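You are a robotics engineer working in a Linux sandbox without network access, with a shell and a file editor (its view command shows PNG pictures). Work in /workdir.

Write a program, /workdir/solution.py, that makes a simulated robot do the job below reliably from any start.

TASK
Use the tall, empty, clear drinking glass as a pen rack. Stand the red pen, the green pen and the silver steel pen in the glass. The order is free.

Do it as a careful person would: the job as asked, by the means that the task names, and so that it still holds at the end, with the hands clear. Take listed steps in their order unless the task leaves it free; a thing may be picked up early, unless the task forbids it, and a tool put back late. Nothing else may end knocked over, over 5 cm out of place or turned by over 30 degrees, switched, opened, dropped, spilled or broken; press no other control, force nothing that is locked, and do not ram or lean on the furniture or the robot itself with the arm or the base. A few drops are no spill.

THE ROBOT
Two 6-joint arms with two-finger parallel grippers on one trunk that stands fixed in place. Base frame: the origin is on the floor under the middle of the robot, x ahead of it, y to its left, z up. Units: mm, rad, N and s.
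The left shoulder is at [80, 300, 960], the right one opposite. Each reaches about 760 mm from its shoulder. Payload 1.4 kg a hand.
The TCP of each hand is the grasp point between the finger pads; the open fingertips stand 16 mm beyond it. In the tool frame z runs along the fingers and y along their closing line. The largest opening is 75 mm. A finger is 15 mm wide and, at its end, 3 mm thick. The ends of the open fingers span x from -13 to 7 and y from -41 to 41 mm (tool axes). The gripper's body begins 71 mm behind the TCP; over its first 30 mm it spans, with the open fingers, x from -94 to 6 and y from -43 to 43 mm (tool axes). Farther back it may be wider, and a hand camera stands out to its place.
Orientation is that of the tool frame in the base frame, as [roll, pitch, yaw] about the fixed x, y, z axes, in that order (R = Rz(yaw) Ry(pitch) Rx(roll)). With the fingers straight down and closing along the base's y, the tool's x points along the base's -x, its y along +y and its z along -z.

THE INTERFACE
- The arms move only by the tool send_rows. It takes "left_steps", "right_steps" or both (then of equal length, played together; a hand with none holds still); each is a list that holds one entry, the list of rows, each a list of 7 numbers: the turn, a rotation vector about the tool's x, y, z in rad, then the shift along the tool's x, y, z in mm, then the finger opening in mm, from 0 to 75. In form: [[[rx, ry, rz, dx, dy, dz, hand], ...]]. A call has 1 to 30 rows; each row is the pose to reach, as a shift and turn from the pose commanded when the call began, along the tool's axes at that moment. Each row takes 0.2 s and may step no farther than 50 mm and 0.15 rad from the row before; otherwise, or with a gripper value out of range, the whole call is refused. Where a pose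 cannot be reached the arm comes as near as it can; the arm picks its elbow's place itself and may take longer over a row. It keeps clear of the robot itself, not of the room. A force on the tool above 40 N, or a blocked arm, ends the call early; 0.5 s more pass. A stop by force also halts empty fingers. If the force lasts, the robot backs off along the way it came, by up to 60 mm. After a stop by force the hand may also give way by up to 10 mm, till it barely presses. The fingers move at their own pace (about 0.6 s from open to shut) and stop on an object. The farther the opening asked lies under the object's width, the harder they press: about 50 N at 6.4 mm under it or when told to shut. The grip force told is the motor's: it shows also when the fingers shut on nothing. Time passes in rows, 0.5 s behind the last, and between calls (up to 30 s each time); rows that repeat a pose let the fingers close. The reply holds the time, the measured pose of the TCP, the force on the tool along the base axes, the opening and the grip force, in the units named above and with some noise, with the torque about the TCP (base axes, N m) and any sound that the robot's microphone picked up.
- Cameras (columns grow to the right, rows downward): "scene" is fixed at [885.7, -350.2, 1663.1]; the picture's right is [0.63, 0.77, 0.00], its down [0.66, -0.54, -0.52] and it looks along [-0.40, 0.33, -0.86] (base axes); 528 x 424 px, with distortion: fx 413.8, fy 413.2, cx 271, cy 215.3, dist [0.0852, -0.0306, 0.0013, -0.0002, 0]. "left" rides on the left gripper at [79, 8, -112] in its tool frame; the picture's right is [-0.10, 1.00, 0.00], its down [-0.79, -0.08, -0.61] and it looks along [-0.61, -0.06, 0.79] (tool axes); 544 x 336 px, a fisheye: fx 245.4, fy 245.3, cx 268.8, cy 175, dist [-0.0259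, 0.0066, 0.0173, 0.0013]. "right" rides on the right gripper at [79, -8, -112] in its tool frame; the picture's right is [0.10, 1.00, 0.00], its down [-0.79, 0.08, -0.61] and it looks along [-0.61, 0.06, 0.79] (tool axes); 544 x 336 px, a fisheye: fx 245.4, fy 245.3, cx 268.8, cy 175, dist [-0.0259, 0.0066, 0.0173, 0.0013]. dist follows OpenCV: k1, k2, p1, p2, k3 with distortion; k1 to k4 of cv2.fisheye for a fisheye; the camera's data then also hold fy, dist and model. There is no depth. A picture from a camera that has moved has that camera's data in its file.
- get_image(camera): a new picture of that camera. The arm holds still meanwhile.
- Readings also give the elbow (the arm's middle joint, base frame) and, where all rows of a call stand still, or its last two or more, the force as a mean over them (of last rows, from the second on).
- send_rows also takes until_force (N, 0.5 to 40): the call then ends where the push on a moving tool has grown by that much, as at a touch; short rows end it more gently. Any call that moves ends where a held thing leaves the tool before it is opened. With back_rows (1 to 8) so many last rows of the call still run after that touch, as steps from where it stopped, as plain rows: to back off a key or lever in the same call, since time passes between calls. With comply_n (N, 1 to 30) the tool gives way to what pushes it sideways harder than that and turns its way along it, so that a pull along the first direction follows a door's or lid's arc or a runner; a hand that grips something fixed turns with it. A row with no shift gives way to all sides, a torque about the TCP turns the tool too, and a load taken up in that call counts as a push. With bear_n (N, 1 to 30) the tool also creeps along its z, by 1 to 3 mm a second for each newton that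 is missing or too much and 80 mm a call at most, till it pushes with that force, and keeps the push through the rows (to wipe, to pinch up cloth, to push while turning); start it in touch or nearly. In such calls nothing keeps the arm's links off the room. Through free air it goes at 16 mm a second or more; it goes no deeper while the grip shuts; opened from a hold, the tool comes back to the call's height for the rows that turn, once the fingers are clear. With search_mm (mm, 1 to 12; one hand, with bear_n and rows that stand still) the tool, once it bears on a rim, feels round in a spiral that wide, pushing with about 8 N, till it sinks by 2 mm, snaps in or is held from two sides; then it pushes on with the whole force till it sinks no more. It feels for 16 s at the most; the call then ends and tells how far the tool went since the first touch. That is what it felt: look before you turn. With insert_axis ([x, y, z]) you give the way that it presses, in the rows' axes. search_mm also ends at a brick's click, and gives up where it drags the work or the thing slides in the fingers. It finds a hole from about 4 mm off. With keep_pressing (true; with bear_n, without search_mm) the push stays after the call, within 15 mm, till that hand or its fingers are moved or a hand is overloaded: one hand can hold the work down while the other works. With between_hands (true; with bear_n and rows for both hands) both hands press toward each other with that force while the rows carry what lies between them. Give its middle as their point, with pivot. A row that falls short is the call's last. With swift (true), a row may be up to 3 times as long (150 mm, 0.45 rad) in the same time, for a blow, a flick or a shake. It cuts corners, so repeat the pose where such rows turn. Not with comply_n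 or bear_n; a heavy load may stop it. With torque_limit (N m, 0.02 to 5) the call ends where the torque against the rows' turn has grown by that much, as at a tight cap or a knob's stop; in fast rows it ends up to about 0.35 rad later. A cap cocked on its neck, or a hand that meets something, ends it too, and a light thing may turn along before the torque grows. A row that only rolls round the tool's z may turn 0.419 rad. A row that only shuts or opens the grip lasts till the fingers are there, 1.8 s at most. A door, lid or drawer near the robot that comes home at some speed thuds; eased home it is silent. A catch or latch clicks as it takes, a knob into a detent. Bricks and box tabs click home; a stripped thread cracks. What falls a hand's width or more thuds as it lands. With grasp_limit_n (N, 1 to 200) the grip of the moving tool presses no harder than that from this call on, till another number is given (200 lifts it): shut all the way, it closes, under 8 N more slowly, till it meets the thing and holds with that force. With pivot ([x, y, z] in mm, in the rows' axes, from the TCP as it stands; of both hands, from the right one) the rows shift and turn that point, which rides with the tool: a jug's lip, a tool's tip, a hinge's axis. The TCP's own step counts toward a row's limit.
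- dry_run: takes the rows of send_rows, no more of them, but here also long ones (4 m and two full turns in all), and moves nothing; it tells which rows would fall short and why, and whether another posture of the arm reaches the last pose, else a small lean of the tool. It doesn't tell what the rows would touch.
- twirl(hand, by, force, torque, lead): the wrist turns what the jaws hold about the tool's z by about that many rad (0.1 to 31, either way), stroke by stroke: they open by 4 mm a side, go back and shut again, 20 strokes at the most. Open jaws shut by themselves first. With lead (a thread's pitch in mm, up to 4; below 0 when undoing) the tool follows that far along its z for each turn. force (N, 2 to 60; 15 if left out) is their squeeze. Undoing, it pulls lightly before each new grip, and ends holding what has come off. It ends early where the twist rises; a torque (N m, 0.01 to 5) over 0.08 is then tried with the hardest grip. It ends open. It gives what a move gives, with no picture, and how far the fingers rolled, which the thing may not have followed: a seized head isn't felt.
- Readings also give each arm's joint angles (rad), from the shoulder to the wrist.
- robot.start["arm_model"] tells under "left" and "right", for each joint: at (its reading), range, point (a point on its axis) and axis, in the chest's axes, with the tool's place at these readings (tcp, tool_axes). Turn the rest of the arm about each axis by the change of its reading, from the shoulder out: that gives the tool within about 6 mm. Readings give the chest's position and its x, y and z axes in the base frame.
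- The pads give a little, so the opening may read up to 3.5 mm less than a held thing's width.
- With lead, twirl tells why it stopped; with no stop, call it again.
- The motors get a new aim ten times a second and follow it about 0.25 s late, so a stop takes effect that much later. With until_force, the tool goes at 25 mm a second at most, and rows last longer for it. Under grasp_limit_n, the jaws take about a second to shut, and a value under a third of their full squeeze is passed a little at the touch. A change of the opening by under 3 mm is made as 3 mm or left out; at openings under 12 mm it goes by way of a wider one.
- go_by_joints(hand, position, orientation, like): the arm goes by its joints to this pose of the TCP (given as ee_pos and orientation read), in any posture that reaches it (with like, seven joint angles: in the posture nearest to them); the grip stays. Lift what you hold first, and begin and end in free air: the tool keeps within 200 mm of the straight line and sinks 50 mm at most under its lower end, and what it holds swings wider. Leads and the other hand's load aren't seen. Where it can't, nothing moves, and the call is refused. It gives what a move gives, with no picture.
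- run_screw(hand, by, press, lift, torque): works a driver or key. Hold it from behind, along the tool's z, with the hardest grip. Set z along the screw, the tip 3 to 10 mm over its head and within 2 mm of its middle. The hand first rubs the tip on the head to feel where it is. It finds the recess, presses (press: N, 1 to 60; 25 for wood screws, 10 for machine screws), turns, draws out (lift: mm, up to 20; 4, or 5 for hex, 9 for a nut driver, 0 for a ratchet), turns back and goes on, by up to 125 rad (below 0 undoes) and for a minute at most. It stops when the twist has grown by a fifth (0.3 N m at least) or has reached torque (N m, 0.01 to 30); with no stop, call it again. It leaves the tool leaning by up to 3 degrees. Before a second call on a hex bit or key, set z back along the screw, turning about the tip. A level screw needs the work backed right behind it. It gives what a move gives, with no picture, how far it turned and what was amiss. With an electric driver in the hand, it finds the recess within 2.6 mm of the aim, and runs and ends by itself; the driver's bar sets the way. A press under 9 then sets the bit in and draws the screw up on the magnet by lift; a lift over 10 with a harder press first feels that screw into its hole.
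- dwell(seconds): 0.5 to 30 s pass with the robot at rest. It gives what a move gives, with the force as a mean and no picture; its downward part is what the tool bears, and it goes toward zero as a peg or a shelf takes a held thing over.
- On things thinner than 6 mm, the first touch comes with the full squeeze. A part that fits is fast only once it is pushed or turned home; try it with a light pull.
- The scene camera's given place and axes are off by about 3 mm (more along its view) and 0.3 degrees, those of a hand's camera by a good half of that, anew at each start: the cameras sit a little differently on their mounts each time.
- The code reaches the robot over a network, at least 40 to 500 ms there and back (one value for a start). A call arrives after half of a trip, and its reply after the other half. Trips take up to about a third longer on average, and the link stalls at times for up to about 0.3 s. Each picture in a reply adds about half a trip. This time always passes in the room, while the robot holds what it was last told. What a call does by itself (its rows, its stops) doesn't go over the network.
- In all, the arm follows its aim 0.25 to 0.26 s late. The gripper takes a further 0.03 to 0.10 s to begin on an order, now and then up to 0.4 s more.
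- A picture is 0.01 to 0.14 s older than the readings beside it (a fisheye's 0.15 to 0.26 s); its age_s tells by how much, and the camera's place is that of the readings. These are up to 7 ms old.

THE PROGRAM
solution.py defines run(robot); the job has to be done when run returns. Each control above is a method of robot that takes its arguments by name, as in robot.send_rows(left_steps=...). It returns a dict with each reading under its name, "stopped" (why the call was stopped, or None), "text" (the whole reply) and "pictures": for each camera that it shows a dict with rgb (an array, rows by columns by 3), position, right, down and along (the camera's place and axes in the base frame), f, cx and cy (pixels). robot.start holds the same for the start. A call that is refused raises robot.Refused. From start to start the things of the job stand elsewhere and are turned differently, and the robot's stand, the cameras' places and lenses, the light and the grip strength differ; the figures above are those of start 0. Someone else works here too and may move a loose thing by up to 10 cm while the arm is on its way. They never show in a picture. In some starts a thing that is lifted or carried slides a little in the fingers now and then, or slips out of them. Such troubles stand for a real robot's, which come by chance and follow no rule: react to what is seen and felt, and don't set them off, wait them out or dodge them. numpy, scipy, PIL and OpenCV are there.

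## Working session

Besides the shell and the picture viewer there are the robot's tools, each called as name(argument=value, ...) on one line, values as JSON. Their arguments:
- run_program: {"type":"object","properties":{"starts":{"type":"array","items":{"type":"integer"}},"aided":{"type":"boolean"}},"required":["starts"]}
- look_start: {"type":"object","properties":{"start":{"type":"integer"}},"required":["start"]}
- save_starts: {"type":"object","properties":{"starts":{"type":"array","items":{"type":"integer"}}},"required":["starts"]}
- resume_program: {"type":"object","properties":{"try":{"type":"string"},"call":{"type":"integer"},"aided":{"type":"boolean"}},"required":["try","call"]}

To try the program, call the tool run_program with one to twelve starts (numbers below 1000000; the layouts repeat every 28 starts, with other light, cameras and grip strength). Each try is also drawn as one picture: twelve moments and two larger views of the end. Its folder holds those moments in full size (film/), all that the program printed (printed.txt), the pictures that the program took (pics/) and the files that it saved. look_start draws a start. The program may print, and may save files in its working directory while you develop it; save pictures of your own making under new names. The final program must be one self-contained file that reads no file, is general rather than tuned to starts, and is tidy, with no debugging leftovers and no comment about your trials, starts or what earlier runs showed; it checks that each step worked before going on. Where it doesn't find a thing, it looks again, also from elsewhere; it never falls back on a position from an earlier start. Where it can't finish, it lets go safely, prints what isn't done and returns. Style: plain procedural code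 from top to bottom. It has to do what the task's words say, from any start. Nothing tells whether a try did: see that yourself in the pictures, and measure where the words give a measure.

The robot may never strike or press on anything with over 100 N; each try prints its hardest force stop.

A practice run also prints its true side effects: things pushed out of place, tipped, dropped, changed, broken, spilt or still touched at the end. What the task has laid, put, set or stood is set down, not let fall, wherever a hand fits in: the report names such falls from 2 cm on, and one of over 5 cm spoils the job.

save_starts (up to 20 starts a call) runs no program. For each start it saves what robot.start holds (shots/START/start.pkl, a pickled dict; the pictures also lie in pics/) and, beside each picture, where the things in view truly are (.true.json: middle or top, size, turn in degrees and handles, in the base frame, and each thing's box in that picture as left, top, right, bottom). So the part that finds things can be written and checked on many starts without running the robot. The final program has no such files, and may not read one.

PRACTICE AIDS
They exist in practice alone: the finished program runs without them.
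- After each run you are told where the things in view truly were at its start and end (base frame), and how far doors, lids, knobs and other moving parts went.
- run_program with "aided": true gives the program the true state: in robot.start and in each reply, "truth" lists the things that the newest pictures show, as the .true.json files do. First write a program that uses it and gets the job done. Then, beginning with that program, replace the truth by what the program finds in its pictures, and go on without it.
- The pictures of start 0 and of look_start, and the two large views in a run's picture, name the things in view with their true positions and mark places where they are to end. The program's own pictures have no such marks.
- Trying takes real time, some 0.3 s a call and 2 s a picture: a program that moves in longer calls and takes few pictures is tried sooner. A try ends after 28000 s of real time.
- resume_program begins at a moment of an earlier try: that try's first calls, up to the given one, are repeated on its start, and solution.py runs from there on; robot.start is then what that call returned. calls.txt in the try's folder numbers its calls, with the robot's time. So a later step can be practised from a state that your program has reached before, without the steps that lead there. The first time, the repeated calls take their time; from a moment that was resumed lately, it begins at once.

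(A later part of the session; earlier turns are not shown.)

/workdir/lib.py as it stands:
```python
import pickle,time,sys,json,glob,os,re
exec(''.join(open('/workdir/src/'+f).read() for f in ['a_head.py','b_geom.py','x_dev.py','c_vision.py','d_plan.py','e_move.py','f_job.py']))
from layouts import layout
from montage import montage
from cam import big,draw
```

View /workdir/tmp/m1.png

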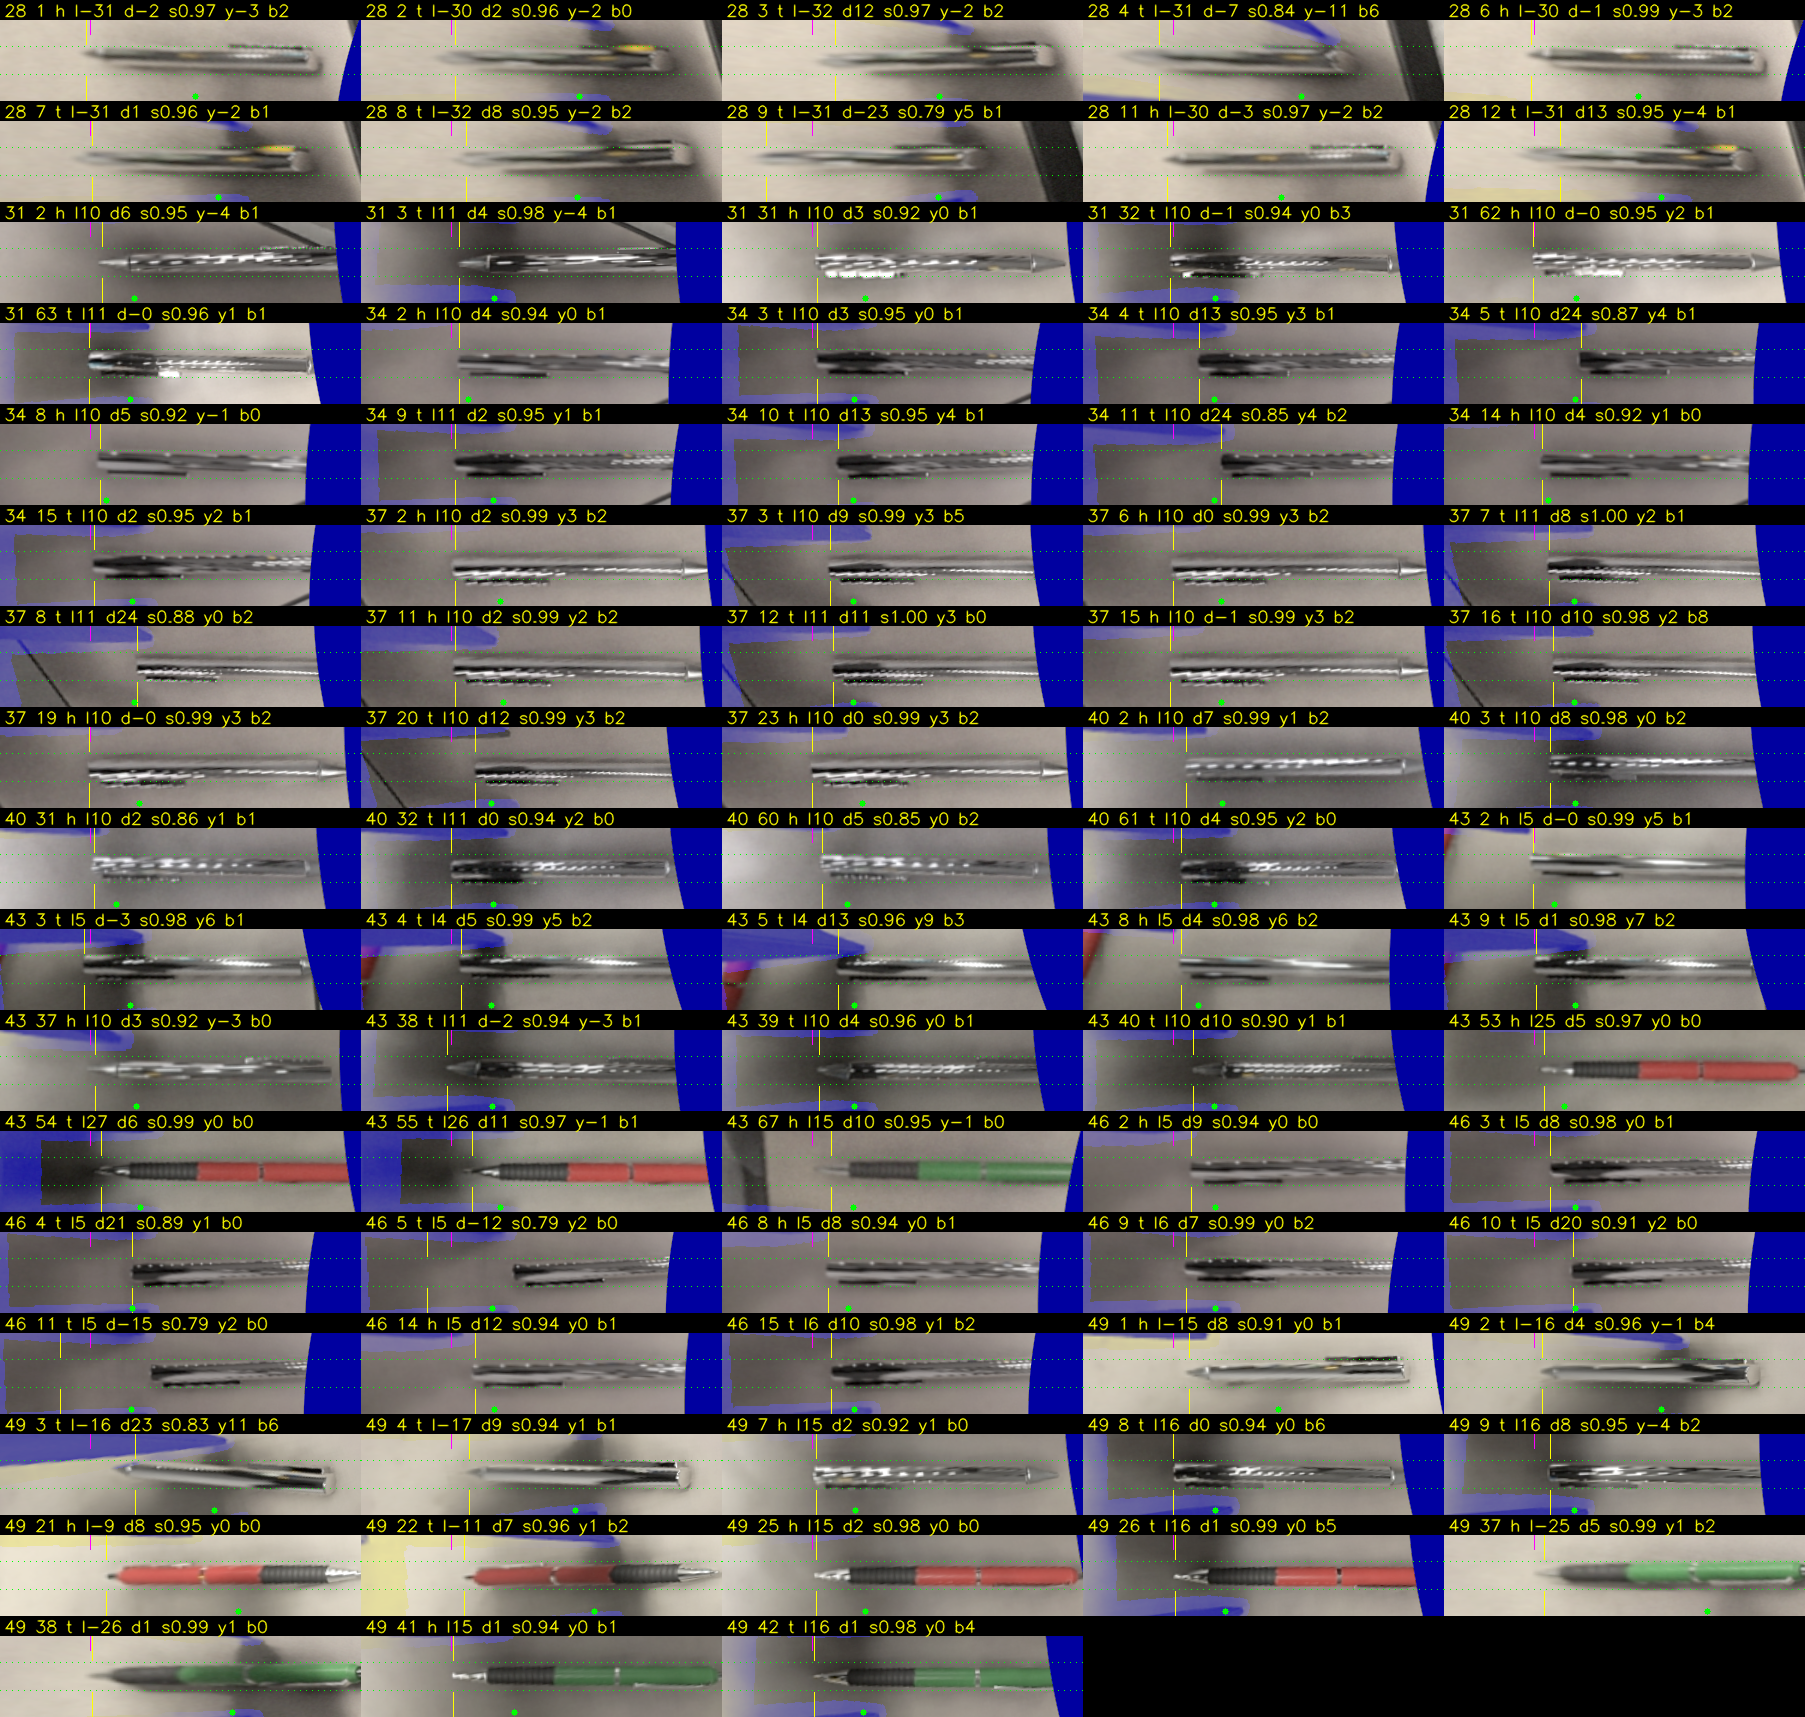

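```bash
cd /workdir && sed -n 1,62p runs/011_start37/printed.txt | cut -c1-170; cat tmp/plantest.py; python - <<'EOF'
import pickle,numpy as np
C=np.array([pickle.load(open(f'/workdir/shots/{s}/start.pkl','rb'))['chest position'] for s in range(120)]); print(C.min(0),C.max(0))
EOF
```

```text
       l t 3.6 7 [-88.1  99.3  74.7] [ 1.3 -0.8 -0. ] at [311.3, 399.2, 960.0] F [6.3, 0.5, 2.1] open 40.0 0.0  
       r t 5.7 7 [-89.  -98.3  75.5] [ 1.7  1.1 -0.4] at [311.7, -398.9, 959.6] F [3.9, 0.4, 0.9] open 40.0 0.0  
-- survey
   pic 0 scene ('pen', [545, 156, 785], -149, 0) ('drink', [634, -33, 838], -16, 0) ('pen', [586, -185, 785], -149, 0) ('steel', [504, -86, 785], 36, 0)
   bottle [718. 154.] 0.79 [ 406. -294.]
   glass [632. -30.] 0.8
   red {'xy': array([542.5, 157.5]), 'yaw': 3.7, 'score': 0.82}
   green {'xy': array([ 583.5, -185. ]), 'yaw': 3.68, 'score': 0.8}
   steel {'xy': array([498.5, -90.5]), 'yaw': 3.75, 'score': 0.7}
   {'name': 'steel', 'hand': 'left', 'flip': 3.14, 'lean': 0.17, 'roll': -0.21, 'ahead': 103.0, 'fetch': False, 'cost': 41.38}
-- watch
       r t 12.3 15 [233.1 243.2  70. ] [-2.3 -3.2  3.5] at [542.5, -158.9, 1033.1] F [0.6, -0.2, -0.3] open 75.0 0.0  
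       r t 13.3 2 [0. 0. 0.] [-0.4  0.8 -0.6] at [542.1, -158.1, 1032.5] F [-4.0, -0.7, -1.6] open 75.0 0.0  
   pic 1 right ('pen', [545, 156, 785], -149, 0) ('drink', [634, -33, 838], -16, 0) ('pen', [586, -185, 785], -149, 0) ('steel', [504, -86, 785], 36, 0)
-- hover steel
       l t 20.1 30 [ 147.4 -512.  -117.5] [-1.4  1.1  0.4] at [456.6, -111.1, 842.9] F [0.1, -0.1, 0.1] open 40.0 0.1  
       l t 20.9 1 [ 1.4 -1.1 -0.4] [ 1.  -1.9  4.5] at [459.0, -114.1, 847.0] F [-7.8, 10.8, -0.6] open 40.0 0.1  
   pic 2 left ('pen', [545, 156, 785], -149, 0) ('drink', [634, -33, 838], -16, 0) ('pen', [586, -185, 785], -149, 0) ('steel', [504, -86, 785], 36, 0)
   close {'xy': array([ 499.5, -103.5]), 'yaw': 3.72, 'score': 0.7} [  1. -13.] -2.0 0.0
-- touch steel
       l t 22.0 1 [-0.7 -9.7 -4.5] [2.3 0.2 0.9] at [460.6, -123.6, 843.4] F [-3.6, 5.0, 0.4] open 40.0 0.1  
       l t 23.1 2 [  0.9  -0.9 -20. ] [ -3.6   4.1 -14.2] at [457.9, -120.4, 809.2] F [3.7, -4.1, 0.1] open 40.0 0.1  
       l t 23.9 1 [ 2.8 -3.1 -6. ] [ 1.6 -2.5 15.8] at [462.3, -126.0, 819.0] F [-5.5, 6.1, 1.6] open 40.0 0.0  
   pic 3 left ('pen', [545, 156, 785], -149, 0) ('drink', [634, -33, 838], -16, 0) ('pen', [586, -185, 785], -149, 0) ('steel', [504, -86, 785], 36, 0)
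   close {'xy': array([ 492., -116.]), 'yaw': 3.77, 'score': 0.62} [ -7.5 -12.5] 3.0 -17.79
   miss -13.21 -6.66 3.0 True
       l t 25.0 2 [ 0.  0. 20.] [  0.   -0.2 -18.9] at [462.3, -126.2, 820.1] F [-4.9, 5.9, 1.6] open 40.0 0.0  
       l t 26.2 4 [-3.6  1.3 44.4] [ -4.2   8.  -45.4] at [454.5, -116.9, 819.1] F [1.7, -1.8, -3.6] open 40.0 0.1  
       l t 27.0 4 [ 4.2 -8.  45.4] [ -5.6   9.5 -42.2] at [453.1, -115.4, 822.3] F [0.4, -0.7, -3.0] open 40.0 0.2  
       l t 27.8 4 [ 5.6 -9.5 42.2] [ -2.    5.  -28.9] at [456.7, -119.9, 835.6] F [1.2, -0.2, -3.1] open 40.0 0.1  
Starting afresh: the steel pen lies too far from where it was seen
       l t 36.1 30 [-145.6  518.8  127.1] [ 5.   0.4 -2.2] at [315.0, 400.4, 957.8] F [4.1, -0.1, 1.6] open 40.0 0.1  
       r t 39.8 15 [-232.4 -242.3  -72.5] [ 3.7  1.3 -2.9] at [313.7, -398.7, 957.1] F [4.5, -0.6, 1.5] open 75.0 0.1  
-- survey
   pic 4 scene ('pen', [545, 156, 785], -149, 0) ('drink', [634, -33, 838], -16, 0) ('pen', [586, -185, 785], -149, 0) ('steel', [504, -86, 785], 36, 0)
   bottle [718. 154.] 0.78 [ 406. -294.]
   glass [632. -30.] 0.8
   red {'xy': array([542.5, 157.5]), 'yaw': 3.7, 'score': 0.82}
   green {'xy': array([ 583.5, -185. ]), 'yaw': 3.68, 'score': 0.8}
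   steel {'xy': array([498.5, -90.5]), 'yaw': 3.74, 'score': 0.7}
   {'name': 'steel', 'hand': 'left', 'flip': 3.14, 'lean': 0.17, 'roll': -0.21, 'ahead': 103.0, 'fetch': False, 'cost': 38.07}
-- watch
       r t 46.3 15 [231.1 243.   72.5] [-2.4 -5.  -0.6] at [542.4, -160.7, 1029.0] F [-10.7, -2.2, -4.9] open 75.0 0.0  
       r t 47.3 2 [0. 0. 0.] [0.1 0.1 0.1] at [542.5, -160.6, 1029.1] F [-6.6, -0.5, -2.4] open 75.0 0.0  
   pic 5 right ('pen', [545, 156, 785], -149, 0) ('drink', [634, -33, 838], -16, 0) ('pen', [586, -185, 785], -149, 0) ('steel', [504, -86, 785], 36, 0)
-- hover steel
       l t 54.2 30 [ 143.2 -511.9 -115.1] [1.7 0.8 6.8] at [459.4, -110.7, 849.3] F [-7.7, 11.9, -1.0] open 40.0 0.0  
       l t 55.0 1 [-1.7 -0.8 -6.8] [ 1.4 -0.9  1.9] at [459.1, -112.4, 844.4] F [3.5, -5.5, 1.8] open 40.0 0.0  
   pic 6 left ('pen', [545, 156, 785], -149, 0) ('drink', [634, -33, 838], -16, 0) ('pen', [586, -185, 785], -149, 0) ('steel', [504, -86, 785], 36, 0)
   close {'xy': array([ 499.5, -101. ]), 'yaw': 3.72, 'score': 0.7} [  1.  -10.5] -1.0 0.0
-- touch steel
       l t 56.1 1 [-0.8 -8.9 -1.9] [ 0.8 -1.2  5. ] at [459.1, -122.5, 847.5] F [-3.5, 6.0, -1.1] open 40.0 0.1  
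       l t 57.1 2 [  2.    0.1 -20. ] [ -3.    2.  -11.4] at [458.1, -120.4, 816.1] F [4.4, -6.3, 0.2] open 40.0 0.1  
       l t 58.0 1 [ 2.7 -1.4 -6. ] [ 0.7 -2.   9.1] at [461.5, -123.8, 819.2] F [-6.6, 8.9, -0.4] open 40.0 0.0  
       l t 58.8 1 [ 0.3  1.  -6. ] [-0.9  0.6 -4.5] at [460.9, -122.2, 808.7] F [6.1, -8.3, 1.8] open 40.0 0.0  
       l t 59.5 1 [ 0.7 -0.1 -6. ] [-0.6  0.3  5.2] at [461.0, -122.0, 807.9] F [1.5, -4.4, 3.3] open 40.0 0.0  
       l t 60.4 1 [ 0.6 -0.3 -6. ] [-0.7  0.4  5.6] at [460.9, -121.9, 807.5] F [5.0, -8.8, 5.1] open 40.0 0.0  
   pic 7 left ('pen', [545, 156, 785], -149, 0) ('drink', [634, -33, 838], -16, 0) ('pen', [586, -185, 785], -149, 0) ('steel', [504, -86, 785], 36, 0)
   close {'xy': array([ 489.5, -110. ]), 'yaw': 3.75, 'score': 0.61} [-10.  -9.] 2.0 -6.29
   miss -13.05 -4.13 2.0 True
       l t 61.6 2 [ 0.  0. 20.] [  0.3   1.4 -10.8] at [461.2, -120.5, 816.7] F [-5.1, 5.4, -0.8] open 40.0 0.1  
       l t 63.0 4 [-3.9 -0.3 36.3] [  2.4   0.8 -10.6] at [459.7, -120.0, 842.4] F [1.3, -0.9, -0.7] open 40.0 0.2  
import sys; sys.path.insert(0,'.')
from lib import *
from multiprocessing import Pool
def one(s):
    L=layout(s); t=time.time(); out=[]
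    w=dict(glass=L['glass'],bottle=L['bottle'],corner=np.array(L['edges'])+[8,3],standing={},fetched=set(),lying={n:dict(xy=v[0],yaw=v[1]) for n,v in L['pens'].items()})
    sc=pickle.load(open(f'shots/{s}/start.pkl','rb'))['pictures']['scene']
    for n in PEN_LENGTH:
        o=n[0]+':'
        for k in range(3):
            g=plan_grasp(w,n)
            if np.isinf(g['cost']): o+=' FAIL'; break
            pen=w['lying'][n]; spot=pen['xy']+heading(g['yaw'])*(PEN_LENGTH[n]/2-g['ahead'])
            pose=grasp_pose(spot,g['yaw'],g['lean'],g['roll']); q,room=inverse(g['hand'],*pose)
            c,r=arm_balls(g['hand'],q); c=c.copy(); gap=min((np.hypot(np.maximum(norm(c[:,:2]-p)-R,0),np.maximum(c[:,2]-T,0))-r).min() for p,R,T in posts_of(w))
            o+=' %s%s l%d r%d c%d g%d'%('F' if g['fetch'] else '',g['hand'][0],round(g['lean']/DEG),round(g['roll']/DEG),g['cost'],gap)
            if g['fetch']:
                c,(pos,rot)=plan_laying(w,g,free_places(w,n)); m=pos+rot@on_held_pen(g['lean'],g['ahead']-PEN_LENGTH[n]/2); d=rot@(on_held_pen(g['lean'],1)-on_held_pen(g['lean'],0))
                w['lying'][n]=dict(xy=m[:2],yaw=np.arctan2(d[1],d[0])); w['fetched'].add(n)
            else:
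                e=plan_entry(w,g['hand'],g['lean'],g['ahead']); tip=on_held_pen(g['lean'],g['ahead'])
                d=e['rot']@(tip-on_held_pen(g['lean'],0))
                above=(at_height(w['glass'],RIM+55)-e['rot']@tip,e['rot'])
                wp=plan_watching(w,OTHER[g['hand']],np.zeros(3),[(pose[0]+hover_offset(pose[1]),pose[1]),above],sc)
                o+=' [way%d s%d lift%d w%s]'%(np.arctan2(*e['way'][::-1])/DEG,round(np.arccos(-unit(d)[2])/DEG),e['lift'],'NONE' if wp is None else int(norm(wp[0]+wp[1]@HAND_CAMERA-at_height(w['glass'],RIM+20))))
                w['standing'][n]=e['way']; del w['lying'][n]; break
        out.append(o.ljust(66))
    return '%2d '%s+'|'.join(out)+'%.0fs'%(time.time()-t)
with Pool(2) as p:
    for o in p.imap(one,range(28)): print(o,flush=True)
[-2.000e-01 -3.000e-01  9.597e+02] [3.000e-01 2.000e-01 9.603e+02]
```

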